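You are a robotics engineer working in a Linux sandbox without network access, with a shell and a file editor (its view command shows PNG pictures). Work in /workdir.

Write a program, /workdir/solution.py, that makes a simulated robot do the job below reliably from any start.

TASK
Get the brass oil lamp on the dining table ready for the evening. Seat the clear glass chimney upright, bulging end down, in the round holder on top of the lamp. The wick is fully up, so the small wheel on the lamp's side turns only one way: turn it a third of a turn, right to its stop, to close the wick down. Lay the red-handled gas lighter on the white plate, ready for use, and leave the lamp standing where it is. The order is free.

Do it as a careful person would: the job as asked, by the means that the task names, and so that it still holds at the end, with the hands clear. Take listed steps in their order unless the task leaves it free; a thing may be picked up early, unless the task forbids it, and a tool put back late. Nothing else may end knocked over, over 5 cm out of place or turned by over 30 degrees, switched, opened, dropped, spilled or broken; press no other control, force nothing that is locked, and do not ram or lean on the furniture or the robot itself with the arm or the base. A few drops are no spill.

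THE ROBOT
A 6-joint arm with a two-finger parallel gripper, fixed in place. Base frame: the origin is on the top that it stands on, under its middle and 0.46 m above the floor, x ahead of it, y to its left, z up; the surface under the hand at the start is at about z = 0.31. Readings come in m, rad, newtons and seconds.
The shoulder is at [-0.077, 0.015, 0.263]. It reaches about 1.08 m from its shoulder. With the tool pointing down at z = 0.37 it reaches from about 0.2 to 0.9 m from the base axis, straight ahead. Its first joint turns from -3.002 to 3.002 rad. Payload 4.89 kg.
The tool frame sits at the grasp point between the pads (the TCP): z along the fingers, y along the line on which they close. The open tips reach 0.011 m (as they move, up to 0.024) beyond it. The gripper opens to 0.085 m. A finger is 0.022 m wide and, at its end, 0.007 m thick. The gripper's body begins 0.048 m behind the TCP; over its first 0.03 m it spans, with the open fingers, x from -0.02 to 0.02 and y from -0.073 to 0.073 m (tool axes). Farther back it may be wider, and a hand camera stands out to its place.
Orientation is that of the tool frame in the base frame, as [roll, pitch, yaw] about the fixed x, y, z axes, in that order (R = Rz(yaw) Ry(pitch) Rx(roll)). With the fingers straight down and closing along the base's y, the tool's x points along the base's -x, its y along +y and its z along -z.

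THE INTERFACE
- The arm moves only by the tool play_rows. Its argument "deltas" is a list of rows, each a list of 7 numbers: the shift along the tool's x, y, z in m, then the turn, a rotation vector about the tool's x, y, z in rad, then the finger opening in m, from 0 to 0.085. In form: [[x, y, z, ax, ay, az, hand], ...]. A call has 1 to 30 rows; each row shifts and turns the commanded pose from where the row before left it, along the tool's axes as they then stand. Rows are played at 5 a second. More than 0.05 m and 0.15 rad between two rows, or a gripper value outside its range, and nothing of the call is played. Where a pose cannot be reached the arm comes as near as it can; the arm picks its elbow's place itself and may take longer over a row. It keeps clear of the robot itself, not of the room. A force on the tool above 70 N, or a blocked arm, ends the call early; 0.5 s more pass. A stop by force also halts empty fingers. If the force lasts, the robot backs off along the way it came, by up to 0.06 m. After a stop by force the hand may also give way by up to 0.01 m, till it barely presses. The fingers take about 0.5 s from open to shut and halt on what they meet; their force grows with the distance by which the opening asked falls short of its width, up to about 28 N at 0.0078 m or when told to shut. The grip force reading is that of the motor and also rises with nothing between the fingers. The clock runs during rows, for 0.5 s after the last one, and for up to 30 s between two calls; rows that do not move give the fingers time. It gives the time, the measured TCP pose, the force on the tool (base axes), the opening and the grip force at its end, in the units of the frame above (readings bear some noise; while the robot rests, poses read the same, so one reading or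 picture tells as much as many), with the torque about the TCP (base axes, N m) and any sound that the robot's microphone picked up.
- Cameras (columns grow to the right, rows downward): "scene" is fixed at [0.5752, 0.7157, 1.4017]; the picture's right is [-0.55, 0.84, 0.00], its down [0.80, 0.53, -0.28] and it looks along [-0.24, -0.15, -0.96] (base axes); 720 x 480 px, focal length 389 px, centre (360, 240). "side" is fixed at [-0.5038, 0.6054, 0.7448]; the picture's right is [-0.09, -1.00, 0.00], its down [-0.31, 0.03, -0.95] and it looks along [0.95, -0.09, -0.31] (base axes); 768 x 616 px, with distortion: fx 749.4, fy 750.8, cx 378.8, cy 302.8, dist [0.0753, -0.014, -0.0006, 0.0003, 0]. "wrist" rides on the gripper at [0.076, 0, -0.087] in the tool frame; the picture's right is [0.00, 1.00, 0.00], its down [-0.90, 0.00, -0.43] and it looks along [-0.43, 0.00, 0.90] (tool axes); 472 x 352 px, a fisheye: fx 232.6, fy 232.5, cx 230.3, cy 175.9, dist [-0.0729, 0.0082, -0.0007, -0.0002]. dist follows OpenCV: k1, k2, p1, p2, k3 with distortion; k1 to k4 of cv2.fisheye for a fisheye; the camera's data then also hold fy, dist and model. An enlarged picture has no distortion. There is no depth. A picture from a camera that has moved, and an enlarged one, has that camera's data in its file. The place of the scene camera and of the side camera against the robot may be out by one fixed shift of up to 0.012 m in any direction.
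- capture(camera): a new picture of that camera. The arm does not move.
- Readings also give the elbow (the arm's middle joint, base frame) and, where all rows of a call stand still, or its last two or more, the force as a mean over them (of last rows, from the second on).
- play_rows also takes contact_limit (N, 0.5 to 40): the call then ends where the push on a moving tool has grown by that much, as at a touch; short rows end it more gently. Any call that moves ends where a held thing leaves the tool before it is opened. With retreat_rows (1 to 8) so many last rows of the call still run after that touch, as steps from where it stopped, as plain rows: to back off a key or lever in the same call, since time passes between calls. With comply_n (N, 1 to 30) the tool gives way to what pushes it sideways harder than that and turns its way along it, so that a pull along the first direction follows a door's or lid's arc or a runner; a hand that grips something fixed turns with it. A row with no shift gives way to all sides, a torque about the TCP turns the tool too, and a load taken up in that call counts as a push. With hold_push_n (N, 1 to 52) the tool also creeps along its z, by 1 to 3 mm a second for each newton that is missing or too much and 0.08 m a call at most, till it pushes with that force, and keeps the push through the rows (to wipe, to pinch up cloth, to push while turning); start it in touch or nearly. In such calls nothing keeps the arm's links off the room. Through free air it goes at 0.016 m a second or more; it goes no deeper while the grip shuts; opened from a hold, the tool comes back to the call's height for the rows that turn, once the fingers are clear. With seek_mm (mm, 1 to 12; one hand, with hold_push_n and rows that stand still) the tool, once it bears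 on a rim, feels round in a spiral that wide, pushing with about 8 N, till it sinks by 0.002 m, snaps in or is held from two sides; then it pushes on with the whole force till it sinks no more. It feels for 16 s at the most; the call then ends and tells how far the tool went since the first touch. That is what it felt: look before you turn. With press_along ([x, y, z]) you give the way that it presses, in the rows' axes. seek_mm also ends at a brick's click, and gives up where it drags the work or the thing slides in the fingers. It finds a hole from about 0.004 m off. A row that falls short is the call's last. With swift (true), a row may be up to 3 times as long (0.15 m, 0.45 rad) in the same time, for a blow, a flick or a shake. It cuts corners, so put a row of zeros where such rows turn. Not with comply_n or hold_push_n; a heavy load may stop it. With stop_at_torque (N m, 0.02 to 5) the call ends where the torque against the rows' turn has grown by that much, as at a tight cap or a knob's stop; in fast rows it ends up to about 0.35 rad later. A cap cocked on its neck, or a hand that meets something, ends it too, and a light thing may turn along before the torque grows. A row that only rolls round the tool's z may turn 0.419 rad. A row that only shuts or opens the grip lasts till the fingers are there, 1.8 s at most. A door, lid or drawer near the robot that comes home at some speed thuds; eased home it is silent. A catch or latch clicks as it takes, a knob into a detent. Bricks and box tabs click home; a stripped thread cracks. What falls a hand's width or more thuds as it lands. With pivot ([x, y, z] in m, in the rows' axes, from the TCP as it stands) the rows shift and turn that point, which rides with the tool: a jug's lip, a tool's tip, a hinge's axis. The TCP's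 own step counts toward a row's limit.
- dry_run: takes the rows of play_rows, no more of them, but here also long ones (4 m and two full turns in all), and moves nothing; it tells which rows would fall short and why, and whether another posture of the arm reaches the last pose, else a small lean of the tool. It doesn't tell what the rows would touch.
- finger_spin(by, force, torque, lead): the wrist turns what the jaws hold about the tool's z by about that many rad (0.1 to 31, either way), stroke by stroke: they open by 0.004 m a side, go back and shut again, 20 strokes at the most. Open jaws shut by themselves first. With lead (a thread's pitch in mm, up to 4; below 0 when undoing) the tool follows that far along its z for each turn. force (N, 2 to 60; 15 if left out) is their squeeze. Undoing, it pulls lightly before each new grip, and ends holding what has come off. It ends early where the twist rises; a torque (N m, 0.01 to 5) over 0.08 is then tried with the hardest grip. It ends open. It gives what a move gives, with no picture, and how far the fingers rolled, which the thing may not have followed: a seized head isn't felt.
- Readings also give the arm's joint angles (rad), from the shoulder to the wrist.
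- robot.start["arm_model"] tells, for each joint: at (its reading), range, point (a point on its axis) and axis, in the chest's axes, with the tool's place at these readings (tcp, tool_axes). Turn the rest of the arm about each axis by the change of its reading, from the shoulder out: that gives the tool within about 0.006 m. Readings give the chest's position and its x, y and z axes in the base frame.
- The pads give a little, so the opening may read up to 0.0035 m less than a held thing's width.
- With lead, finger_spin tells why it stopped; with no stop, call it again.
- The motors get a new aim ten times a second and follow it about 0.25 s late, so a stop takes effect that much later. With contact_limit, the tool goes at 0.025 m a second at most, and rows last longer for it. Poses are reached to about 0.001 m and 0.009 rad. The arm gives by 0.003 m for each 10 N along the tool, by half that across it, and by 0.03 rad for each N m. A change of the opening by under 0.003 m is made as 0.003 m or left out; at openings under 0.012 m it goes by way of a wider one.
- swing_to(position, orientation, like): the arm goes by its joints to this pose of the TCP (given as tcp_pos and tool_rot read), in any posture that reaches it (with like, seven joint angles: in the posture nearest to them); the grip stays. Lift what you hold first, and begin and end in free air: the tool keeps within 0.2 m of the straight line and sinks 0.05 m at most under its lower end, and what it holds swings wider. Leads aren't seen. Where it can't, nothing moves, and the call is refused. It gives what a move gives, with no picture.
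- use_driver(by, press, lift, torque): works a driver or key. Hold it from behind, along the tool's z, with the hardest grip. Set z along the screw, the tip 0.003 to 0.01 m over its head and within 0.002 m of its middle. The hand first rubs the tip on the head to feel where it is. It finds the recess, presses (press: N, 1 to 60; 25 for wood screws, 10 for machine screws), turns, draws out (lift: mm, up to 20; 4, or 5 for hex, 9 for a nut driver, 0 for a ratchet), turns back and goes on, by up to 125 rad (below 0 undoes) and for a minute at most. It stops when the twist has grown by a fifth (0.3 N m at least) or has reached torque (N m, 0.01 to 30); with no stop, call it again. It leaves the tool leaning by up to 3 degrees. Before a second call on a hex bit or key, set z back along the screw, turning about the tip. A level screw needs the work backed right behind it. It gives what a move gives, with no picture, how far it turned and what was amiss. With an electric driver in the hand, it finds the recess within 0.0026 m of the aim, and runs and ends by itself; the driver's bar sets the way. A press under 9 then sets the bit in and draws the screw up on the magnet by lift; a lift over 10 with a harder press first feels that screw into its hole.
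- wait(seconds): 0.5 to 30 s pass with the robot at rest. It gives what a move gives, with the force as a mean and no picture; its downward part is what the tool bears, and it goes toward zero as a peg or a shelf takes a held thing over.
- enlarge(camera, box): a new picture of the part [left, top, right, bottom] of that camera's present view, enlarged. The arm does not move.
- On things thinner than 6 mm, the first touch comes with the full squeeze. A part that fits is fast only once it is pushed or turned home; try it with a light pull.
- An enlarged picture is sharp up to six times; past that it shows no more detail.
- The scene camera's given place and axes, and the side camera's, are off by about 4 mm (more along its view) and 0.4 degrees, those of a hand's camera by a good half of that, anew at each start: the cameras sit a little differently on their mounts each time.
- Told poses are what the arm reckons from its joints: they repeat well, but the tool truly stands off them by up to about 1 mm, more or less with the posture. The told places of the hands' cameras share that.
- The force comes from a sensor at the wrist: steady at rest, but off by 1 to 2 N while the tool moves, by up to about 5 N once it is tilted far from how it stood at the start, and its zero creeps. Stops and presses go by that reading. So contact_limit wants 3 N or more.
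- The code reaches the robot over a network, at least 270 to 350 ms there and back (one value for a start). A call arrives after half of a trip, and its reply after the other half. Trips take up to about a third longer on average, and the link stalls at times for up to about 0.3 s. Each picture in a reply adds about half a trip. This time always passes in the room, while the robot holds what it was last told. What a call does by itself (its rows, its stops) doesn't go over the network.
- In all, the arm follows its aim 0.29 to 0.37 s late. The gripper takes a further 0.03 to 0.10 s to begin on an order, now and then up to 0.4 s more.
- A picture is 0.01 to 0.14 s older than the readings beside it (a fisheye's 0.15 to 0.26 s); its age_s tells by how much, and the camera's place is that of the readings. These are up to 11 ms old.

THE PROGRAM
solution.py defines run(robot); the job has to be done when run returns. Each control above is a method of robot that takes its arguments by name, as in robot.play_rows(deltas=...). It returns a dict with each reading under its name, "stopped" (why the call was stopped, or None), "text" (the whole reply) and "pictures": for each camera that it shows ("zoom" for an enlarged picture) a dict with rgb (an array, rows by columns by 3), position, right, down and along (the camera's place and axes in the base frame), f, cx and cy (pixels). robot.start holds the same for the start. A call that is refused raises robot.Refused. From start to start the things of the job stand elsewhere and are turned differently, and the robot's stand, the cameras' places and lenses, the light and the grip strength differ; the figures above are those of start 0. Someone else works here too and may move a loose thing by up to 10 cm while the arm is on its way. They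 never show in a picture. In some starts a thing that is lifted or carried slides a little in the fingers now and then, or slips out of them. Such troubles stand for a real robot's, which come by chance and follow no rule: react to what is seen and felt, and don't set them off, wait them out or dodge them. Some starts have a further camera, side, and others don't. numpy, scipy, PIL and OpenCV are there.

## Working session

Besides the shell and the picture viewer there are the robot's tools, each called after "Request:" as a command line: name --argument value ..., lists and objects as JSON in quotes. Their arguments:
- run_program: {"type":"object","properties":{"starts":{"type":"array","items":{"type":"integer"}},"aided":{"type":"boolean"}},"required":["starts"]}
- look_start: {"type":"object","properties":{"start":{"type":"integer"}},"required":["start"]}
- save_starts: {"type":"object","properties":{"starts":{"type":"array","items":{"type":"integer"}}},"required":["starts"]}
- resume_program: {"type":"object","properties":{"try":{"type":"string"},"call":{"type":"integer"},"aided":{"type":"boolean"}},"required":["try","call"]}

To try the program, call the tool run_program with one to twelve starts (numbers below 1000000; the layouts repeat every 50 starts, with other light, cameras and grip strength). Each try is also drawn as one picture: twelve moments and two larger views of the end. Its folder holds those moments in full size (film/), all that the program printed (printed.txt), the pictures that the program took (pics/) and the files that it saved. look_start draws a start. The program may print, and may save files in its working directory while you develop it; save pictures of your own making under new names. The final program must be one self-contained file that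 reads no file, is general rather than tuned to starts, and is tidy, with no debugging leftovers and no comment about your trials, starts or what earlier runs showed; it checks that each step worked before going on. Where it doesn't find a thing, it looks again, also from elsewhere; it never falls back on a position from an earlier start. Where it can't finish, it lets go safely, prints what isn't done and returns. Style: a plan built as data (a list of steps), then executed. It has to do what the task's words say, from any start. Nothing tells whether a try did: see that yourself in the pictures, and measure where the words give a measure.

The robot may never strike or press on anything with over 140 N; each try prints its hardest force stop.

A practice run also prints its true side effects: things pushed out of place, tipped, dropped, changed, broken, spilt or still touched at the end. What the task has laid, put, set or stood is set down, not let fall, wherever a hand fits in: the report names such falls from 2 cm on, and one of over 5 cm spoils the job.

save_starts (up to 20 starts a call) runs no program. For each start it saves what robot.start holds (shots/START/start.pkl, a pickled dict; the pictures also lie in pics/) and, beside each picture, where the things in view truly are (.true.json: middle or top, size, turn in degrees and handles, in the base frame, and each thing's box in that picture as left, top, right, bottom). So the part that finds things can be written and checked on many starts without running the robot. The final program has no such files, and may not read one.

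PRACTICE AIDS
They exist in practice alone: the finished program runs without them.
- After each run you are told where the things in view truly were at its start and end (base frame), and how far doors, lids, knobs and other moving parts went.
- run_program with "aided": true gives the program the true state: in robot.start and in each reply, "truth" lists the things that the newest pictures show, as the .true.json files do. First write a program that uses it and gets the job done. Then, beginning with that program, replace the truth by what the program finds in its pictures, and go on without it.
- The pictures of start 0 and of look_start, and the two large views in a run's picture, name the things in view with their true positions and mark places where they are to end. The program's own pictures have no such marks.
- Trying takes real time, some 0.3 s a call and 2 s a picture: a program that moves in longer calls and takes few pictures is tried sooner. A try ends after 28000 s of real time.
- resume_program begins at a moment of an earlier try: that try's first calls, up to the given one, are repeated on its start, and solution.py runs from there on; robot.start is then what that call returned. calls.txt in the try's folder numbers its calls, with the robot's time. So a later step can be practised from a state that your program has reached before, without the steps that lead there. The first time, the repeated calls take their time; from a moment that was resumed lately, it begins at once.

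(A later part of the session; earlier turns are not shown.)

```bash
cd /workdir && cat src/d_plan.py src/e_robot.py
```

```text
# ---------------------------------------------------------------- choosing poses and ways

OPEN = 0.085
WHEEL_OPENING, LIGHTER_OPENING = 0.038, 0.046
FINGER_ROOM = 0.0149
WHEEL_DEPTH = 0.012
NECK_GRIP = 0.148
NECK_DEPTH = 0.003
OVER_SEAT, OVER_PLATE = 0.055, 0.09
LIGHTER_MIDDLE = 0.045      # how far ahead of the handle's middle the plate's middle is to be


def ease(poses, layout, opening, without=(), held=None, tips=True, spare=0.0):
    """For each pose 1 if it is well within reach and clear of everything, 0 at the limit, less beyond.

    `spare` is further clearance that is wished for; the lack of it costs half of the ease at most."""
    joints = joints_for(poses)
    result = np.minimum(joint_room(joints) / 0.1, 1.0)
    good = result > 0
    if not good.any():
        return result
    frames = arm_frames(joints[good])
    tools, posts, spare = frames["tool"], layout.posts(without), np.broadcast_to(spare, good.shape)[good]
    gaps = [(gap_to(*arm_balls(frames), layout.posts(), layout.edge), 0.04)]
    for balls, needed in ((hand_balls(opening), 0.012), (tip_balls(opening) if tips else None, 0.003), (held, 0.015)):
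        if balls is not None:
            gaps.append((gap_to(*placed_balls(tools, balls), posts, layout.edge), needed))
    for gap, needed in gaps:
        result[good] = np.min([result[good], gap / needed, 0.5 + 0.5 * gap / (needed + spare)], 0)
    return result


def ease_of_runs(runs, layout, opening, **how):
    """The least ease along each run of poses (n, k, 4, 4); -1 where a joint would have to jump."""
    runs = np.asarray(runs)
    count, length = runs.shape[:2]
    least = ease(runs.reshape(-1, 4, 4), layout, opening, **how).reshape(count, length).min(1)
    if length == 1:
        return least
    jumps = np.nan_to_num(np.abs(np.diff(joints_for(runs).reshape(count, length, 6), axis=1))).max((1, 2))
    return np.where(jumps < 1.2, least, -1.0)


def best_of(eases, costs, what):
    """The index of the easiest choice, less its cost."""
    eases = np.asarray(eases)
    if eases.max() < 0.1:
        raise Trouble(f"the arm has no clear way to {what}")
    return int(np.argmax(np.where(eases >= 0.1, eases - np.asarray(costs), -np.inf)))


def effort(poses, joints):
    """How far the joints have to turn to get to each pose."""
    return np.nan_to_num(np.abs(joints_for(poses) - joints) @ [1, 1, 1, 0.7, 0.7, 0.4], nan=20.0)


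def view_pose(layout, target, away, joints, wanted=-UP, unlike=()):
    """A pose whose hand camera looks at `target`, about along `wanted`, rolled apart from the poses `unlike`."""
    poses, costs = [], []
    for yaw, lean, roll in itertools.product(np.radians(range(0, 360, 30)), np.radians([1, 15, 30, 45]),
                                             np.radians(range(0, 360, 30))):
        sight = hand_axes(yaw, lean)
        axes = sight @ turn(roll * UP) @ turn([0, np.arcsin(-CAMERA_LOOKS[0]) - 0.12, 0])
        poses.append(pose(target - away * sight[:, 2] - axes @ CAMERA_AT, axes))
        costs.append(0.6 * np.arccos(np.clip(sight[:, 2] @ wanted, -1, 1))
                     + sum(0.25 * (1 + axes[:, 1] @ other[:3, 1]) for other in unlike))
    poses = np.array(poses)
    eases = ease(poses, layout, OPEN, spare=0.03)
    return poses[best_of(eases, costs + 0.04 * effort(poses, joints), "look from close by")]


def resting_pose(joints):
    """A pose high up and near the base, with the fingers down."""
    return arm_frames([np.clip(joints[0], -1.4, 1.4), -0.08, 1.05, 0.97, np.pi / 2, joints[5]])["tool"][0]


def wheel_grip(layout, slant, side, roll):
    """The tool on the wheel's rim, `slant` off the wheel's axis and rolled about that axis from upright."""
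    axes = hand_axes(layout.wheel_yaw + np.pi, np.pi / 2 - slant, side)
    grip = pose(layout.wheel() + 0.002 * heading(layout.wheel_yaw) - WHEEL_DEPTH * axes[:, 2], axes)
    return turned_about(grip, layout.wheel(), roll * heading(layout.wheel_yaw))


def plan_wheel(layout, joints):
    """The slant, camera side, middle roll and length of the best stroke on the wheel."""
    choices = list(itertools.product(np.radians(range(30, 121, 10)), (1, -1), np.radians(range(-40, 41, 5)),
                                     np.radians([46, 34, 23])))
    runs = []
    for slant, side, roll, stroke in choices:
        grips = [wheel_grip(layout, slant, side, roll + k * stroke / 2) for k in (-1, 0, 1)]
        runs.append([backed_off(grips[1], 0.05), *grips])
    runs = np.array(runs)
    costs = [0.25 * abs(roll) + 0.15 * abs(slant - 1.4) - 0.8 * stroke for slant, _, roll, stroke in choices]
    eases = ease_of_runs(runs, layout, WHEEL_OPENING, without=["wheel"])
    return choices[best_of(eases, costs + 0.01 * effort(runs[:, 0], joints), "the wick wheel")]


def tips_down_to(tool, level, openings):
    """The tool moved along its fingers till their tips, at these openings, just clear the level."""
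    lowest = min(carried(tool, tip_balls(opening)[:, :3])[:, 2].min() for opening in openings) - 0.005
    return backed_off(tool, (level + 0.0025 - lowest) / -tool[2, 2])


def handle_grip(pitch, side, roll=0.0):
    """The tool on the lighter's handle, in the lighter's frame, with the finger tips just off the table."""
    axes = turn([roll, 0, 0]) @ hand_axes(0.0, pitch, side)
    return tips_down_to(pose([-0.007, 0, HANDLE_THICK / 2], axes), 0.0, (HANDLE_THICK, LIGHTER_OPENING))


def plate_runs(layout, grip, yaws):
    """For each direction of the wand, the tool over the plate and down on it."""
    downs = [lighter_frame(layout.plate - LIGHTER_MIDDLE * heading(yaw) + 0.023 * UP, yaw) @ grip for yaw in yaws]
    return np.array([[shifted(down, OVER_PLATE * UP), down] for down in downs])


def plate_ease(layout, grip, runs):
    held = carried_balls(np.linalg.inv(grip), lighter_balls())
    held[:, 3] -= 0.012
    return ease_of_runs(runs, layout, 0.04, without=["plate", "lighter"], held=held)


WAND_YAWS = np.radians(range(0, 360, 10))


def plan_lighter(layout, joints):
    """The pitch, camera side and roll of a grip on the lighter with which the plate can be reached too."""
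    frame = lighter_frame(layout.lighter, layout.lighter_yaw)
    grips = list(itertools.product(np.radians(range(-50, 51, 10)), (1, -1)))
    at_plate = {g: plate_ease(layout, handle_grip(*g), plate_runs(layout, handle_grip(*g), WAND_YAWS)).max() for g in grips}
    choices = [(*g, roll) for g in grips for roll in np.radians(range(-24, 25, 3))]
    tools = [frame @ handle_grip(*choice) for choice in choices]
    runs = np.array([[backed_off(tool, 0.07), tool, shifted(tool, 0.04 * UP)] for tool in tools])
    eases = np.minimum(ease_of_runs(runs, layout, LIGHTER_OPENING, without=["lighter"], tips=False),
                       [at_plate[choice[:2]] for choice in choices])
    costs = [0.25 * abs(pitch) + 1.3 * abs(roll) for pitch, _, roll in choices] + 0.01 * effort(runs[:, 0], joints)
    return choices[best_of(eases, costs, "the lighter")]


def neck_grip(foot, yaw, lean):
    """The tool on the neck of a chimney that stands at `foot`."""
    axes = hand_axes(yaw, lean)
    return pose(foot + NECK_GRIP * UP - NECK_DEPTH * axes[:, 2], axes)


def before_neck(grip):
    """Where the open hand waits before, and goes after, a grip on the neck."""
    return shifted(backed_off(grip, 0.075), 0.02 * UP)


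def bearing(point):
    return np.arctan2(point[1] - SHOULDER[1], point[0] - SHOULDER[0])


NECK_SWINGS = np.radians(range(-70, 71, 5))


def neck_lift(grip, foot):
    """The poses that lift the chimney over the lamp's top; off the table they lead a little toward the robot."""
    if foot[2] > TABLE_Z + HOLDER_FLOOR / 2:
        return [shifted(grip, OVER_SEAT * UP)]
    rise = HOLDER_FLOOR + OVER_SEAT
    return [shifted(grip, 0.01 * UP), shifted(grip, rise * (UP - 0.28 * heading(bearing(foot))))]


def neck_eases(layout, foot, lean):
    """The ease of a grip on the neck at `foot` for each of the swings off the arm's own bearing."""
    grips = [neck_grip(foot, bearing(foot) + swing, lean) for swing in NECK_SWINGS]
    runs = [[before_neck(grip), grip, *neck_lift(grip, foot)] for grip in grips]
    return ease_of_runs(runs, layout, OPEN, without=["chimney"], tips=False)


def plan_chimney(layout):
    """The lean and yaw of a grip on the chimney with which the lamp can be reached too."""
    choices, eases, costs = [], [], []
    for lean in np.radians([40, 45, 50, 55, 60, 65, 70, 75]):
        at_table, at_lamp = neck_eases(layout, layout.chimney, lean), neck_eases(layout, layout.seat(), lean)
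        for (i, first), (j, second) in itertools.product(enumerate(NECK_SWINGS), repeat=2):
            if first * second > 0:
                choices.append((lean, bearing(layout.chimney) + first))
                eases.append(min(at_table[i], at_lamp[j]))
                costs.append(0.3 * abs(lean - 1.0) + 0.05 * (abs(first) + abs(second)))
    return choices[best_of(eases, costs, "the chimney")]


def plan_seat(layout, hold, joints):
    """The tool pose that has the chimney, whose frame in the tool frame is `hold`, upright in the holder."""
    downs = upright(layout.seat(), bearing(layout.seat()) + NECK_SWINGS) @ np.linalg.inv(hold)
    runs = np.array([[shifted(down, OVER_SEAT * UP), down, before_neck(down)] for down in downs])
    eases = ease_of_runs(runs, layout, OPEN, without=["chimney"], tips=False)
    return downs[best_of(eases, 0.1 * effort(runs[:, 0], joints), "the holder")]


def free_places(layout, without=()):
    """A few clear places in easy reach, the best first; they lie between known places and the table's edge."""
    normal, offset = layout.edge
    dice = np.random.default_rng(0)
    first, second = dice.choice(np.array(layout.known)[:, :2], (2, 1000))
    places = first + dice.random((1000, 1)) * (second - first)
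    places -= np.outer(dice.random(1000) * (places @ normal - offset - 0.14), normal)
    merit = np.minimum(layout.room(places, without), 0.16) - 0.3 * np.abs(distance(places, SHOULDER[:2]) - 0.66)
    return [on_table(place) for place in places[np.argsort(-merit)[:100:20]]]


def plan_set_down(layout, tool, held, joints):
    """The nearest tool pose from which the held balls can be lowered onto the bare table."""
    balls = carried_balls(tool, held)
    here = balls[:, :3].mean(0)
    overs = [shifted(turned_about(tool, here, swing * UP), (place - here) * [1, 1, 0])
             for place in [here, *free_places(layout)] for swing in np.radians(range(0, 360, 15))]
    runs = [[over, shifted(over, (0.016 - height_over_table(balls)) * UP)] for over in overs]
    eases = ease_of_runs(runs, layout, LIGHTER_OPENING, held=held)
    return overs[best_of(eases, 0.6 * effort(overs, joints), "a free place")]


def fallen_run(frame, height, width, lean, side, roll):
    """The tool before, on and lifting the fallen chimney, which is `width` thick at this height over its foot."""
    axes = hand_axes(roll, lean, side)
    grip = frame @ pose(height * UP - 0.008 * axes[:, 2], axes)
    grip = max(grip, tips_down_to(grip, TABLE_Z, (width, width + FINGER_ROOM)), key=lambda tool: tool[2, 3])
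    return [backed_off(grip, 0.07), grip, shifted(grip, 0.035 * UP - 0.02 * heading(bearing(grip[:3, 3])))]


def plan_righting(layout, joints):
    """A run of poses that picks the fallen chimney up, its width there, and the pose that puts it on a free place.

    By its neck it can be stood up; where only its bulge is in reach it is first laid down nearer."""
    standing = upright(free_places(layout, ["chimney"])[0], np.radians(range(0, 360, 10)))
    for height, width, leans, goals in ((0.14, 2 * NECK_RADIUS, range(55, 96, 10), standing),
                                        (0.041, 2 * BULGE_RADIUS, range(75, 146, 10), standing @ LYING)):
        choices = list(itertools.product(np.radians(leans), (1, -1), np.radians(range(-30, 31, 6))))
        runs = np.array([fallen_run(layout.fallen, height, width, *choice) for choice in choices])
        downs = (goals @ np.linalg.inv(layout.fallen) @ runs[:, None, 1]).reshape(-1, 4, 4)
        how = dict(layout=layout, opening=width + FINGER_ROOM, without=["chimney"], tips=False)
        at_goal = ease_of_runs([[shifted(down, OVER_SEAT * UP), down, backed_off(down, 0.06)] for down in downs], **how)
        eases = np.minimum(at_goal, np.repeat(ease_of_runs(runs, **how), len(goals)))
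        costs = 0.8 * np.abs(choices)[:, 2] + 0.01 * effort(runs[:, 0], joints)
        outward = goals[:, :3, 2] @ heading(bearing(standing[0, :3, 3]))
        with suppress(Trouble):
            best = best_of(eases, (costs[:, None] + 0.3 * outward).ravel() + 0.02 * effort(downs, joints), "the chimney")
            return runs[best // len(goals)], width, downs[best]
    raise Trouble("the arm has no clear way to the fallen chimney")


def joint_way(stops):
    """Tool poses along straight joint moves through the given postures."""
    way = [np.linspace(a, b, int(np.abs(b - a).max() / 0.04) + 2)[1:] for a, b in zip(stops, stops[1:])]
    return arm_frames(np.concatenate(way))["tool"]


def joint_ways(start, goal):
    """Ways by the joints: the direct one, then ever higher ones, then detours."""
    def lifted(tool, by):
        joints, higher = joints_for(np.array([tool, shifted(tool, by * UP)]))
        return higher if np.abs(higher - joints).max() < 0.8 else joints - 1.5 * by * np.array([0, 1, 0, 1, 0, 0])

    if np.isnan(joints_for(np.array([start, goal]))).any():
        raise Trouble("a pose is out of reach")
    for up, down in sorted(itertools.product((0, 0.05, 0.1, 0.17, 0.25), repeat=2), key=sum):
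        yield joint_way([lifted(start, 0), lifted(start, up), lifted(goal, down), lifted(goal, 0)])
    first, last, dice = lifted(start, 0.02), lifted(goal, 0.02), np.random.default_rng(0)
    for spread in np.linspace(0.3, 1.3, 150):
        between = first + dice.random() * (last - first) + spread * dice.normal(0, [0.25, 0.2, 0.2, 0.25, 0.25, 0.5])
        yield joint_way([lifted(start, 0), first, between, last, lifted(goal, 0)])


def level_ways(start, goal):
    """Ever higher ways up, round the base and down to the goal that keep what is held upright."""
    first, last = (distance(end[:2, 3], SHOULDER[:2]) for end in (start, goal))
    swing = wrap(bearing(goal[:3, 3]) - bearing(start[:3, 3]))
    rest = Rotation.from_matrix(turn(-swing * UP) @ goal[:3, :3] @ start[:3, :3].T).as_rotvec()
    for level in max(start[2, 3], goal[2, 3]) + np.array([0, 0.03, 0.06, 0.1]):
        way = [shifted(start, t * (level - start[2, 3]) * UP) for t in np.linspace(0.2, 1, 5)]
        for t in np.linspace(0, 1, 25)[1:]:
            at = SHOULDER + (first + t * (last - first)) * heading(bearing(start[:3, 3]) + t * swing)
            way.append(pose([at[0], at[1], level], turn(t * swing * UP) @ turn(t * rest) @ start[:3, :3]))
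        yield np.array(way + [shifted(goal, t * (level - goal[2, 3]) * UP) for t in np.linspace(0.8, 0, 5)])


def plan_way(layout, start, goal, opening, level=False, **how):
    """A clear way from one tool pose to another; close to its ends it may be as tight as they are."""
    ends = np.array([start, goal])
    lacking = 1 - ease(ends, layout, opening, **how)
    ways, eases = [], []
    for way in (level_ways if level else joint_ways)(start, goal):
        gone = distance(way[:, None, :3, 3], ends[:, :3, 3])
        spare = np.minimum(0.3 * gone.min(1), 0.0 if level else 0.03)
        excused = (lacking * np.clip(1.5 - gone / 0.06, 0, 1)).max(1)
        jumps = np.abs(np.diff(joints_for(way), axis=0)).max() > 1.2
        ways.append(way)
        eases.append(-1.0 if jumps else (ease(way, layout, opening, spare=spare, **how) + excused).min())
        if eases[-1] >= 0.8:
            break
    return ways[best_of(eases, 0.001 * np.arange(len(ways)), "its next place")]


# ---------------------------------------------------------------- cameras and the robot's controls

class View:
    """A picture with its camera's data."""

    def __init__(self, data, error=0.0):
        self.rgb = np.asarray(data["rgb"])
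        self.position = np.array(data["position"], float) + error
        self.axes = np.column_stack([data["right"], data["down"], data["along"]]).astype(float)
        self.focal = np.array([data["f"], data.get("fy", data["f"])])
        self.centre = np.array([data["cx"], data["cy"]])
        self.fisheye = np.array(data["dist"]) if data.get("model") == "fisheye" else None
        self.size = np.array(self.rgb.shape[1::-1])

    def pixels(self, points):
        local = (np.asarray(points) - self.position) @ self.axes
        if self.fisheye is None:
            return self.centre + self.focal * local[..., :2] / np.maximum(local[..., 2:], 1e-3)
        off_axis = np.maximum(np.linalg.norm(local[..., :2], axis=-1, keepdims=True), 1e-9)
        angle = np.arctan2(off_axis, local[..., 2:])
        bent = angle * np.polyval([*self.fisheye[::-1], 1], angle**2)
        return self.centre + self.focal * bent * local[..., :2] / off_axis

    def box_around(self, points):
        """The box of this picture's shape that holds the points, kept inside the picture."""
        pixels = self.pixels(points).reshape(-1, 2)
        low, high = np.clip(pixels.min(0), 0, self.size), np.clip(pixels.max(0), 0, self.size)
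        shape = self.size / self.size[1] if self.fisheye is None else np.ones(2)
        half = shape * np.clip(((high - low) / shape).max(), self.size[1] / 6, self.size[1] - 2) / 2
        middle = np.clip((low + high) / 2, half, self.size - half)
        return [int(round(v)) for v in (*(middle - half), *(middle + half))]


class Arm:
    """The robot's controls, in terms of tool poses in the base frame."""

    def __init__(self, robot):
        self.robot = robot
        self.opening = self.last_open = OPEN
        self.note(robot.start)
        self.cameras = {name: View(robot.start["pictures"][name]) for name in ("scene", "wrist")}
        self.wrist_mount = np.linalg.inv(self.tool) @ pose(self.cameras["wrist"].position, self.cameras["wrist"].axes)
        self.scene_error = np.zeros(3)
        self.wrist_error = np.zeros(3)

    def note(self, reply):
        self.tool = pose(reply["tcp_pos"], Rotation.from_euler("xyz", reply["tool_rot"]).as_matrix())
        self.joints = np.delete(reply["joint angles"], 2)
        self.width = reply["grip_width"]
        self.force = np.array(reply.get("mean force", reply["ft_force"]))
        self.torque = np.array(reply["torque"])
        self.stopped = reply["stopped"]

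    def rows_along(self, poses, step, twist):
        """Rows that lead through the poses, none longer than `step` m or `twist` rad."""
        poses = np.array([self.tool, *poses])
        turns = Rotation.from_matrix(poses[:-1, :3, :3].transpose(0, 2, 1) @ poses[1:, :3, :3]).as_rotvec()
        shifts = np.diff(poses[:, :3, 3], axis=0)
        lengths = np.maximum(np.linalg.norm(shifts, axis=1) / step, np.linalg.norm(turns, axis=1) / twist) + 1e-9
        marks = np.concatenate([[0], np.cumsum(lengths)])
        pace = [0.3, 0.7] + [1.0] * max(int(np.ceil(marks[-1])) - 2, 0) + [0.7, 0.3] if marks[-1] > 1 else [1.0]
        rows, last = [], self.tool
        for mark in np.cumsum(pace) / np.sum(pace) * marks[-1]:
            i = min(np.searchsorted(marks, mark) - 1, len(lengths) - 1)
            part = (mark - marks[i]) / lengths[i]
            here = pose(poses[i, :3, 3] + part * shifts[i], poses[i, :3, :3] @ turn(part * turns[i]))
            change = np.linalg.inv(last) @ here
            rows.append([*change[:3, 3], *Rotation.from_matrix(change[:3, :3]).as_rotvec(), self.opening])
            last = here
        return rows

    def play(self, rows, **options):
        """Plays the rows, up to a stop."""
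        for first in range(0, len(rows), 30):
            deltas = [[float(v) for v in row] for row in rows[first:first + 30]]
            self.note(self.robot.play_rows(deltas=deltas, **options))
            if self.stopped:
                break

    def feel(self, poses, step=0.003, twist=0.02, **options):
        """Moves along the poses; tells whether something ended the move early."""
        self.play(self.rows_along(poses, step, twist), **options)
        return bool(self.stopped)

    def follow(self, poses, step=0.035, twist=0.11):
        """Moves along the poses, to their end."""
        goal = poses[-1]
        for way in (poses, [goal]):
            there = all(distance(p[:3, 3], self.tool[:3, 3]) < 0.0012 and np.trace(p.T[:3, :3] @ self.tool[:3, :3]) > 2.9997
                        for p in way)
            if not there and self.feel(way, step, twist):
                raise Trouble(f"the arm was stopped: {self.stopped}")
            if distance(self.tool[:3, 3], goal[:3, 3]) > 0.01:
                raise Trouble("the arm fell short of its aim")

    def fingers(self, opening):
        self.last_open = opening or self.last_open
        if opening != self.opening:
            self.opening = opening
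            self.play([[0, 0, 0, 0, 0, 0, opening]] * 3)

    def rest(self, seconds=0.6):
        """Stands still and reads the mean force."""
        self.note(self.robot.wait(seconds=seconds))

    def error(self, camera):
        """How far a camera stands from its told place."""
        return self.scene_error if camera == "scene" else self.tool[:3, :3] @ self.wrist_error

    def capture(self, camera):
        return View(self.robot.capture(camera=camera)["pictures"][camera], self.error(camera))

    def enlarge(self, camera, points):
        """An enlarged picture of the points."""
        view = self.cameras[camera]
        if camera == "wrist":
            placed = self.tool @ self.wrist_mount
            view.position, view.axes = placed[:3, 3], placed[:3, :3]
        box = view.box_around(points - self.error(camera))
        return View(self.robot.enlarge(camera=camera, box=box)["pictures"]["zoom"], self.error(camera))


def ball_points(centre, radius):
    """Points on a ball, to frame it in a picture."""
    directions = [d for d in itertools.product((-1, 0, 1), repeat=3) if any(d)]
    return centre + radius * unit(directions)
```

```bash
cd /workdir && cat src/f_see.py; cat dbg.py; cat topple3.py; cat corrupt2.py; cat ed.py
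```

```text
# ---------------------------------------------------------------- finding outlines in pictures
#
# An outline is a thing's edges as seen from one place. Each edge has a "sense": how the tones
# (lightness, redness, yellowness) on its inner side differ from those on its outer side.

BRASS = (-0.8, -2.0, 4.5)
LIGHT_BRASS = (2.5, 0.0, 0.0)
WICK = (-1.0, 0.0, -2.5)
RED = (-0.3, 3.5, -1.5)
STEEL = (0.0, -4.0, -3.0)
TRIGGER = (-0.5, -2.5, 0.0)
CHINA = (1.2, -2.0, -1.5)
GLASS = (-9.0, -3.0, -3.0)
GLASS_RIM = (3.0, -9.0, -9.0)
GLASS_CORE = (4.0, -5.0, -5.0)
SHIFT_X, SHIFT_Y, SHIFT_Z, TIP_X, TIP_Y, SPIN = np.eye(6)


def tones(view, blur):
    """The picture's lightness, redness and yellowness, blurred by so many pixels."""
    red, green, blue = np.moveaxis(np.log(cv2.GaussianBlur(view.rgb.astype(np.float32), (0, 0), blur) + 6), -1, 0)
    return np.dstack([(red + green + blue) / 3, red - green, green - blue])


def sampled(view, image, points):
    """The image at the points (m, n, 3); NaN outside it."""
    pixels = view.pixels(points).astype(np.float32)
    return cv2.remap(image, pixels, None, cv2.INTER_LINEAR, borderMode=cv2.BORDER_CONSTANT, borderValue=(np.nan,) * 3)


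class Outline:
    """Probes along a thing's edges, in the thing's frame, for an eye at the given place in that frame."""

    def __init__(self, eye):
        self.eye = eye
        self.points, self.across, self.senses, self.weights = np.empty((0, 3)), np.empty((0, 3)), np.empty((0, 3)), np.empty(0)

    def add(self, path, outward, sense, weight=1.0, keep=None):
        """An edge along a path of points; `outward` tells its outer side."""
        middles, steps = (path[1:] + path[:-1]) / 2, np.diff(path, axis=0)
        outward = np.broadcast_to(outward, path.shape)
        across = np.cross(steps, unit(middles - self.eye))
        lengths = np.linalg.norm(across, axis=1) + 1e-12
        across *= (np.sign((across * (outward[1:] + outward[:-1])).sum(1)) / lengths)[:, None]
        keep = np.ones(len(middles), bool) if keep is None else keep(middles)
        self.points, self.across = np.vstack([self.points, middles[keep]]), np.vstack([self.across, across[keep]])
        self.senses = np.vstack([self.senses, np.tile(sense, (keep.sum(), 1))])
        self.weights = np.concatenate([self.weights, weight * lengths[keep]])

    def line(self, a, b, outward, sense, weight=1.0):
        self.add(np.linspace(a, b, int(np.linalg.norm(np.subtract(b, a)) / 0.003) + 2), outward, sense, weight)

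    def arc(self, radius, height, sense, first=-np.pi, last=np.pi, **how):
        """Part of a level circle about the thing's axis; angle 0 faces the eye."""
        count = int(abs(last - first) * radius / 0.003) + 2
        outward = heading(np.arctan2(self.eye[1], self.eye[0]) + np.linspace(first, last, count))
        self.add(radius * outward + height * UP, outward, sense, **how)

    def turned_shape(self, profile, sense, weight=1.0):
        """The silhouette of a shape turned about the thing's axis, given by (radius, height) from below."""
        away, facing = max(np.hypot(*self.eye[:2]), 1e-4), np.arctan2(self.eye[1], self.eye[0])
        before = 0.0
        for (r0, h0), (r1, h1) in zip(profile, profile[1:]):
            limit = np.arccos(np.clip((r0 + (r1 - r0) / (h1 - h0) * (self.eye[2] - h0)) / away, -1, 1))
            for side in (-1, 1):
                if limit > before + 0.02:
                    self.arc(r0, h0, sense, side * before, side * limit, weight=weight)
                if 0 < limit < np.pi:
                    outward = heading(facing + side * limit)
                    self.line(r0 * outward + h0 * UP, r1 * outward + h1 * UP, outward, sense, weight)
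            before = limit

    def hull(self, corners, sense, weight=1.0):
        """The silhouette of the convex shape with these corners."""
        middle = corners.mean(0)
        sight = unit(middle - self.eye)
        plane = np.linalg.svd(sight[None])[2][1:]
        flat = (corners - self.eye) @ plane.T / ((corners - self.eye) @ sight)[:, None]
        ring = corners[cv2.convexHull(flat.astype(np.float32), returnPoints=False)[:, 0]]
        for a, b in zip(ring, np.roll(ring, -1, axis=0)):
            self.line(a, b, (a + b) / 2 - middle, sense, weight)

    def scores(self, view, image, frames, reach, most=400):
        """How well the picture's edges agree with the outline at each frame, from -1 to 1."""
        some = slice(None, None, -(-len(self.points) // most))
        points, across, senses, weights = self.points[some], self.across[some], self.senses[some], self.weights[some]
        probes = np.vstack([points - reach * across, points + reach * across])
        result = []
        for part in np.array_split(frames, len(frames) // 4000 + 1):
            seen = sampled(view, image, probes @ part[:, :3, :3].transpose(0, 2, 1) + part[:, None, :3, 3])
            contrast = np.nan_to_num(((seen[:, :len(points)] - seen[:, len(points):]) * senses).sum(2))
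            result.append((contrast / (1 + np.abs(contrast))) @ weights / weights.sum())
        return np.concatenate(result)


def box_corners(size, centre, rounding=0.0):
    """Points round the corners of a box with rounded edges."""
    signs = np.array(list(itertools.product((-1, 1), repeat=3)))
    return np.vstack([centre + signs * (np.array(size) / 2 - rounding * np.array(inset))
                      for inset in itertools.permutations((0.3, 0.7, 1.0))])


def rod_corners(first, last, radius, height):
    """Points round both ends of a level rod along x."""
    return np.array([[x, radius * np.cos(a), height + radius * np.sin(a)]
                     for x in (first, last) for a in np.linspace(0, 2 * np.pi, 16, endpoint=False)])


def lamp_round(eye):
    """The lamp without the parts that depend on how it is turned."""
    outline = Outline(eye)

    def over_rim(points):
        passing = points + (eye - points) * (HOLDER_RIM - HOLDER_FLOOR) / (eye[2] - HOLDER_FLOOR)
        return np.hypot(passing[:, 0], passing[:, 1]) < HOLDER_MOUTH_RADIUS - 0.0005

    outline.turned_shape(LAMP_BODY, BRASS)
    outline.arc(HOLDER_FLOOR_RADIUS, HOLDER_FLOOR, LIGHT_BRASS, weight=1.5, keep=over_rim)
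    outline.arc(HOLDER_MOUTH_RADIUS, HOLDER_RIM, -np.array(LIGHT_BRASS))
    return outline


def lamp_outline(eye):
    """The lamp, with its wheel along x."""
    outline = lamp_round(eye)
    outline.hull(box_corners((0.0105, 0.0025, 0.004), (0, 0, WICK_TOP - 0.002)), WICK, 3.0)
    outline.hull(rod_corners(WHEEL_OUT - WHEEL_THICK / 2, WHEEL_OUT + WHEEL_THICK / 2, WHEEL_RADIUS, WHEEL_HEIGHT), BRASS, 3.0)
    return outline


def handle_outline(eye):
    outline = Outline(eye)
    outline.hull(box_corners((HANDLE_LONG, HANDLE_THICK, HANDLE_THICK), (0, 0, HANDLE_THICK / 2), 0.005), RED)
    return outline


def lighter_outline(eye):
    outline = handle_outline(eye)
    outline.hull(rod_corners(HANDLE_LONG / 2, WAND_END, WAND_RADIUS, HANDLE_THICK / 2), STEEL, 0.5)
    outline.hull(box_corners((0.028, 0.014, 0.006), (0.028, 0, HANDLE_THICK + 0.003), 0.001), TRIGGER)
    return outline


def plate_outline(eye):
    outline = Outline(eye)
    outline.arc(PLATE_RADIUS - 0.0005, PLATE_RIM - 0.0015, CHINA)
    return outline


def chimney_outline(eye):
    outline = Outline(eye)
    outline.turned_shape(CHIMNEY, GLASS)
    outline.arc(NECK_RADIUS, CHIMNEY_TALL, GLASS_RIM, weight=0.6)
    outline.arc(NECK_RADIUS - GLASS_THICK, CHIMNEY_TALL, -np.array(GLASS_RIM), weight=0.6)
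    return outline


def held_chimney_outline(eye):
    """The edges of a held chimney that the fingers leave free: rim, inside of the neck and bulge."""
    outline = Outline(eye)
    for first, last in ((-0.9, 0.9), (2.1, 2 * np.pi - 2.1)):
        outline.arc(NECK_RADIUS, CHIMNEY_TALL, GLASS_RIM, first, last)
        outline.arc(NECK_RADIUS - GLASS_THICK, CHIMNEY_TALL, -np.array(GLASS_RIM), first, last)
    outline.arc(CHIMNEY[2][0] - GLASS_THICK, CHIMNEY[2][1], -np.array(GLASS), 1.8, 2 * np.pi - 1.8, weight=1.5)
    outline.arc(0.035, 0.048, GLASS, -1.2, 1.2)
    return outline


def lying_chimney_outline(eye):
    """The dark sides of a chimney that lies along x, and the pale core between them."""
    outline = Outline(carried(np.linalg.inv(LYING), eye))
    outline.turned_shape(CHIMNEY_FOOT + CHIMNEY, GLASS)
    outline.turned_shape([(radius - 0.007, height) for radius, height in CHIMNEY_FOOT + CHIMNEY], GLASS_CORE, 0.6)
    outline.weights *= outline.points[:, 2] > 0
    outline.points, outline.across = carried(LYING, outline.points), outline.across @ LYING[:3, :3].T
    return outline


def chimney_from_above(eye):
    """The dark ring that the chimney's bulge makes."""
    outline = Outline(eye)
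    outline.arc(*CHIMNEY[0], GLASS)
    outline.arc(0.021, 0.03, -np.array(GLASS), weight=0.7)
    return outline


@dataclass
class Sighting:
    frame: np.ndarray
    score: float

    @property
    def place(self):
        return self.frame[:3, 3]

    @property
    def yaw(self):
        return np.arctan2(self.frame[1, 0], self.frame[0, 0])


def seen_from(view, shape, frame):
    return shape(carried(np.linalg.inv(frame), view.position))


def pixel_size(view, frame):
    """How many metres a pixel covers at the thing."""
    return np.linalg.norm(frame[:3, 3] + 0.06 * frame[:3, 2] - view.position) / view.focal[0]


def moved(frame, moves):
    """The frame after each move: a shift and a rotation vector in its own axes."""
    changes = np.tile(np.eye(4), (len(moves), 1, 1))
    changes[:, :3, :3], changes[:, :3, 3] = turn(moves[:, 3:]), moves[:, :3]
    return frame @ changes


def sweep(view, shape, like, frames, reach, count=1, apart=0.03):
    """Sightings at the best few frames, well apart, of the outline that the thing has at the frame `like`."""
    image = tones(view, max(0.6, 0.6 * reach / pixel_size(view, like)))
    scores = seen_from(view, shape, like).scores(view, image, frames, reach, most=48 if len(frames) > 5000 else 150)
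    best = []
    for _ in range(count):
        best.append(Sighting(frames[np.argmax(scores)], scores.max()))
        scores[distance(frames[:, :3, 3], best[-1].place) < apart] = -1
    return best


def settle(view, shape, frame, freedoms, reach, finest=0.0005):
    """Slides the outline onto the picture's edges, with ever finer probes."""
    freedoms = np.array(freedoms)
    pattern = np.array(list(itertools.product((0, -1, 1), repeat=len(freedoms))))
    finest = max(1.3 * pixel_size(view, frame), finest)
    for reach in np.geomspace(max(reach, finest), finest, 3):
        outline = seen_from(view, shape, frame)
        image = tones(view, max(0.6, 0.6 * reach / pixel_size(view, frame)))
        shifts = freedoms[:, None, :3] + np.cross(freedoms[:, None, 3:], outline.points)
        effect = (shifts * outline.across).sum(2) * np.sqrt(outline.weights / outline.weights.sum())
        sizes, directions = np.linalg.eigh(effect @ effect.T)
        steps = pattern @ (directions / np.sqrt(sizes + 1e-6)).T @ freedoms
        for size in reach * np.array([0.5, 0.2, 0.07]):
            for _ in range(6):
                frames = moved(frame, size * steps)
                scores = outline.scores(view, image, frames, reach)
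                frame = frames[np.argmax(scores)]
                if np.argmax(scores) == 0:
                    break
    return Sighting(frame, scores.max())


def grid(centre, within, step):
    """Places on a level grid, up to `within` from the centre."""
    offsets = step * np.arange(-int(within / step), int(within / step) + 1)
    places = np.stack([*np.meshgrid(offsets, offsets), np.zeros((len(offsets),) * 2)], -1).reshape(-1, 3)
    return centre + places[np.linalg.norm(places, axis=1) <= within]


def facing(view, places):
    """Upright frames at the places whose x points toward the camera."""
    away = view.position - np.atleast_2d(places)
    return upright(np.atleast_2d(places), np.arctan2(away[:, 1], away[:, 0]))


def ranked(sightings):
    return sorted(sightings, key=lambda sighting: -sighting.score)


def most_like(sightings):
    return ranked(sightings)[0]


def find_round(view, shape, places, step, count=3):
    """Sightings of a round thing that stands at one of the places, which lie `step` apart."""
    like = facing(view, np.median(places, axis=0))[0]
    return [settle(view, shape, rough.frame, [SHIFT_X, SHIFT_Y], step)
            for rough in sweep(view, shape, like, facing(view, places), 1.2 * step, count)]


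def find_lamp(view, places, step):
    place = most_like(find_round(view, lamp_round, places, step, 2)).place
    reach = max(0.002, 1.3 * pixel_size(view, pose(place, np.eye(3))))
    image = tones(view, max(0.6, 0.6 * reach / pixel_size(view, pose(place, np.eye(3)))))
    frames = upright(place, np.radians(range(0, 360, 3)))
    scores = [seen_from(view, lamp_outline, frame).scores(view, image, frame[None], reach)[0] for frame in frames]
    return settle(view, lamp_outline, frames[np.argmax(scores)], [SHIFT_X, SHIFT_Y, SHIFT_Z, SPIN], reach)


def find_lighter(view, places, step):
    like = pose(view.position - np.linalg.norm(np.median(places, axis=0) - view.position) * UP, np.eye(3))
    frames = upright(places[:, None], np.radians(range(0, 180, 12)))
    freedoms, sightings = [SHIFT_X, SHIFT_Y, SPIN], []
    for rough in sweep(view, handle_outline, like, frames, max(step, 0.007), 3):
        handle = settle(view, handle_outline, rough.frame, freedoms, 0.008, 0.0025).frame
        for either in moved(handle, np.outer([0, np.pi], SPIN)):
            lengthwise = moved(either, np.outer(np.arange(-0.06, 0.06, 0.002), SHIFT_X))
            best = sweep(view, lighter_outline, either, lengthwise, max(0.003, pixel_size(view, either)))[0]
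            sightings.append(settle(view, lighter_outline, best.frame, freedoms, 0.003, 0.002))
    return most_like(sightings)


def find_plate(view, places, step):
    return most_like(find_round(view, plate_outline, places, step))


def find_chimney(view, places, step):
    return most_like(find_round(view, chimney_outline, places, step, 4))


def find_lying_chimney(view, places, step):
    yaws = np.radians(range(0, 360, 6))
    likes = upright(np.median(places, axis=0), yaws)
    found = [sweep(view, lying_chimney_outline, like, upright(places, yaw), step)[0] for like, yaw in zip(likes, yaws)]
    sighting = most_like(settle(view, lying_chimney_outline, rough.frame, [SHIFT_X, SHIFT_Y, SPIN], step)
                         for rough in ranked(found)[:8])
    return Sighting(sighting.frame @ LYING, sighting.score)


def find_held_chimney(view, frame):
    """The chimney in the hand, which may have slid down from the frame or tipped between the fingers."""
    moves = [ahead * SHIFT_X + up * SHIFT_Z + tip * (TIP_Y - CHIMNEY_TALL * SHIFT_X)
             for ahead, up, tip in itertools.product(np.arange(-0.014, 0.0141, 0.001), np.arange(-0.054, 0.0061, 0.001),
                                                     np.arange(-0.24, 0.241, 0.012))]
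    return most_like(settle(view, held_chimney_outline, rough.frame, [SHIFT_X, SHIFT_Y, SHIFT_Z, TIP_X, TIP_Y], 0.001)
                     for rough in sweep(view, held_chimney_outline, frame, moved(frame, np.array(moves)), 0.001, 5, 0.004))


def still_at(view, shape, place, least):
    """Whether a round thing, of which only a part may show, stands at the place."""
    sighting = most_like(find_round(view, shape, grid(place, 0.02, 0.002), 0.002, 1))
    return sighting.score > least and distance(sighting.place, place) < 0.02 * distance(view.position, place) + 0.001


def find_table_edge(view):
    """The table's edge next to the robot, as (normal, distance from the base's origin)."""
    image = tones(view, 1.0)
    offsets, along = np.arange(0.17, 0.33, 0.004), np.linspace(-1.0, 1.0, 161)
    best = (-np.inf, None)
    for angle in np.radians(np.arange(-180, 180, 1.0)):
        line = offsets[:, None, None] * heading(angle) + along[:, None] * heading(angle + np.pi / 2) + TABLE_Z * UP
        sides = [sampled(view, image, line + by * heading(angle))[..., 0] for by in (0.008, 0.03, -0.008, -0.03)]
        contrast = np.nan_to_num(np.minimum(sides[0], sides[1]) - np.maximum(sides[2], sides[3]))
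        scores = np.clip(contrast, 0, 0.35).mean(1)
        best = max(best, (scores.max(), (heading(angle)[:2], offsets[np.argmax(scores)])), key=lambda pair: pair[0])
    if best[0] < 0.04:
        raise Trouble("the table's edge can't be made out")
    return best[1]


def table_places(edge, step):
    """Places on the table that the arm might reach."""
    places = grid(on_table(SHOULDER), 1.18, step)
    inward = places[:, :2] @ edge[0] - edge[1]
    return places[(inward > 0.02) & (inward < 0.85)]




# ---- development logger
def _install():
    import pickle, functools
    global run
    G=globals(); lines=[]; T={}; st={'t':0}; replies=[]
    f1=lambda a:np.array2string(np.asarray(a,float),precision=1,suppress_small=True)
    def log(*a): lines.append('%6.1f #%d '%(st['t'],len(replies))+' '.join(str(x) for x in a))
    def true(name):
        try:
            if name=='lamp': return np.array(T['oil lamp gallery']['top'][:2])
            if name=='lighter': l=T['gas lighter']; return (np.array(l['centre'])-0.07*heading(np.radians(l['yaw'])))[:2]
            return np.array(T[{'plate':'side plate','chimney':'lamp chimney'}[name]]['centre'][:2])
        except KeyError: return None
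    class Rec:
        def __init__(s,r): s.r=r; s.start=r.start; s.Refused=r.Refused; s.seen(r.start,'start')
        def seen(s,rep,name):
            st['t']=rep.get('clock',st['t'])
            for x in rep.get('truth',[]):
                o=T.get(x['name'])
                if o and 'centre' in x and x['name'] in('lamp chimney','gas lighter','side plate','oil lamp') and (distance(o['centre'],x['centre'])>0.008 or abs(o.get('tilt',0)-x.get('tilt',0))>2) and 'tcp_pos' in rep:
                    if rep['grip_width']>0.044 or rep['grip_width']<0.01 or distance(x['centre'],rep['tcp_pos'])>0.12 or abs(o.get('tilt',0)-x.get('tilt',0))>2:
                        log('TRUTH',x['name'],o['centre'],o.get('yaw'),o.get('tilt'),'->',x['centre'],x.get('yaw'),x.get('tilt'),'tcp',rep['tcp_pos'],'w',rep['grip_width'])
                T[x['name']]=x
            if rep.get('stopped'): log('stopped',rep['stopped'][:90],rep['tcp_pos'],f1(rep['ft_force']))
            if rep.get('sound') or 'sound' in rep.get('text','')[:2000].lower(): log('SOUND',[l for l in rep['text'].split('\n') if 'sound' in l.lower()])
        def __getattr__(s,n):
            def call(**k):
                rep=getattr(s.r,n)(**k)
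                replies.append((n,k,{a:({c:{e:g for e,g in d.items() if e!='rgb'} for c,d in b.items()} if a=='pictures' else b) for a,b in rep.items()}))
                s.seen(rep,n); return rep
            return call
    def after(owner,name,fn):
        old=getattr(owner,name) if owner else G[name]
        @functools.wraps(old)
        def new(*a,**k):
            r=old(*a,**k); fn(r,*a,**k); return r
        setattr(owner,name,new) if owner else G.__setitem__(name,new)
    def spot(r,self,camera,view,name,p):
        t=true(name); log('spot',camera,name,*(('%.2f'%r.score,f1(1000*r.place),'err',f1(1000*(r.place[:2]-t)) if t is not None else '') if r else ('NONE',)))
    after(Worker,'spot',spot)
    last={}
    after(None,'most_like',lambda r,*a:last.__setitem__('s',r)); after(None,'settle',lambda r,*a:last.__setitem__('settle',r))
    after(None,'still_at',lambda r,v,shape,place,least:log('still',shape.__name__,r,'%.2f'%last['s'].score,f1(1000*(last['s'].place-place))))
    after(None,'find_held_chimney',lambda r,v,f:log('held %.2f'%r.score,'foot',f1(1000*(np.linalg.inv(f)@r.frame)[:3,3]),'tilt',f1(np.degrees(r.frame[:2,2]))))
    after(Job,'wheel_torque',lambda r,self:log('torque %.3f'%r,'wound %.0f'%np.degrees(self.wound),'true',T.get('wick wheel',{}).get('now')))
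    after(Worker,'lower',lambda r,self,*a:log('touch',self.load.name,r and '%.1f'%(1000*r),f1(self.arm.force)))
    after(None,'find_lying_chimney',lambda r,*a:log('lying %.2f'%r.score,'err',f1(1000*(carried(r.frame,0.09*UP)[:2]-true('chimney'))) if T else ''))
    after(None,'plan_righting',lambda r,*a:log('plan_righting width',r[1],'fingers',f1(10*r[0][1][:3,2]),'down',f1(1000*r[2][:3,3])))
    after(Worker,'grip',lambda r,self,w,what:log('grip',what,self.arm.width))
    after(None,'plan_wheel',lambda r,*a:log('plan_wheel',f1(np.degrees(r))))
    after(None,'plan_lighter',lambda r,*a:log('plan_lighter',f1(np.degrees(r))))
    old_attempt=attempt
    def new_attempt(job,aim,actions):
        log('==',aim,len(actions)); r=old_attempt(job,aim,actions)
        if 'measure' in aim: log('cal',f1(1000*job.arm.wrist_error),f1(1000*job.arm.scene_error))
        if 'chimney' in aim and r: s=last['settle']; log('seated %.2f'%s.score,f1(1000*(s.place-job.layout.seat())),f1(np.degrees(s.frame[:2,2])))
        return r
    G['attempt']=new_attempt
    real_print=print
    def p(*a): log('PRINT',*a); real_print(*a)
    G['print']=p
    inner=run
    def run(robot):
        try: inner(Rec(robot))
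        finally:
            open('log.txt','w').write('\n'.join(lines)+'\n'); pickle.dump(replies,open('replies.pkl','wb'))
_install()


# ---- development: knock the chimney over once
def _topple(job, done=[]):
    if done: return
    done.append(1)
    arm, layout = job.arm, job.layout
    foot = layout.known[-1]; home = shifted(arm.tool, foot - (arm.tool @ job.load.hold)[:3, 3])
    arm.follow([shifted(home, 0.004*UP)], step=0.02)
    rng = np.random.default_rng(int(abs(layout.lamp[0])*1e4)+1)
    for a in rng.permutation(np.radians(range(0, 360, 20))):
        pts = foot + np.linspace(0.05, 0.24, 8)[:, None]*heading(a)
        room = min(min(distance(pts[:, :2], p[:2]) - p[2]) for p in layout.posts())
        room = min(room, (pts[:, :2] @ layout.edge[0] - layout.edge[1]).min())
        tipped = turned_about(shifted(home, 0.004*UP), foot + 0.025*heading(a), 0.42*heading(a + np.pi/2))
        if room > 0.04 and ease(np.array([tipped, backed_off(tipped, 0.06)]), layout, OPEN).min() > 0.3: break
    print('toppling toward', np.degrees(wrap(a - bearing(foot))).round(), 'at', distance(foot[:2], SHOULDER[:2]).round(2))
    arm.follow([tipped], step=0.02)
    job.load = None; layout.put('chimney', upright(foot, 0)[0])
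    arm.fingers(OPEN)
    raise Trouble('toppled on purpose')
def _fail(job, what, done=set()):
    if what not in done:
        done.add(what); raise Trouble('check failed on purpose')
_l, _s = PLAN[-2:]
PLAN = PLAN[:2] + [Step(_l.aim, _l.actions + [(_fail, 1)], _l.check),
                   Step(_s.aim, _s.actions[:2] + [(_topple,)] + _s.actions[2:] + [(_fail, 2)], _s.check, _s.remedy)]


# ---- development: make the program believe that things stand elsewhere
def _shift(job, name, size, done=set()):
    if (name, size) in done: return
    done.add((name, size))
    layout = job.layout; true = layout.place(name)
    rng = np.random.default_rng(int(abs(true[0])*1e4)+len(name))
    for a in rng.permutation(np.radians(range(0, 360, 20))):
        p = true + size*heading(a)
        room = min(distance(p[:2], q[:2]) - q[2] for q in layout.posts([name, 'wheel']))
        away = heading(a) @ heading(bearing(true))
        if room > dict(plate=0.11, lamp=0.07).get(name, 0.05) and distance(p[:2], SHOULDER[:2]) < 0.98 and (name in ('plate', 'lighter') or away < 0): break
    print('belief of', name, 'shifted by', (size*heading(a)).round(3))
    setattr(layout, name, p)
def _with(step, **at):
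    acts = []
    for a in step.actions:
        if a[0].__name__ in at: acts.append((_shift, *at[a[0].__name__]))
        acts.append(a)
    return Step(step.aim, tuple(acts), step.check, step.remedy, step.basic)
def _abort(job, done=[]):
    if done: return
    done.append(1)
    grip = np.linalg.inv(job.load.hold); runs = plate_runs(job.layout, grip, WAND_YAWS)
    job.go(runs[best_of(plate_ease(job.layout, grip, runs), 0.1 * effort(runs[:, 0], job.arm.joints), "the plate")][0])
    raise Trouble('aborted on purpose')
_all_over = Worker.look_all_over
Worker.look_all_over = lambda self, name, view: None if name in ('lighter', 'chimney') else _all_over(self, name, view)
_s = PLAN[3]
PLAN = [PLAN[0], PLAN[1], Step(_s.aim, _s.actions[:-1] + ((_abort,),) + _s.actions[-1:], _s.check), _with(PLAN[4], seat_chimney=('lamp', 0.06))]
def sub(f,a,b,n=1):
    f='/workdir/src/'+f if '/' not in f else f
    s=open(f).read(); assert s.count(a)==n,(f,a,s.count(a)); open(f,'w').write(s.replace(a,b))
```

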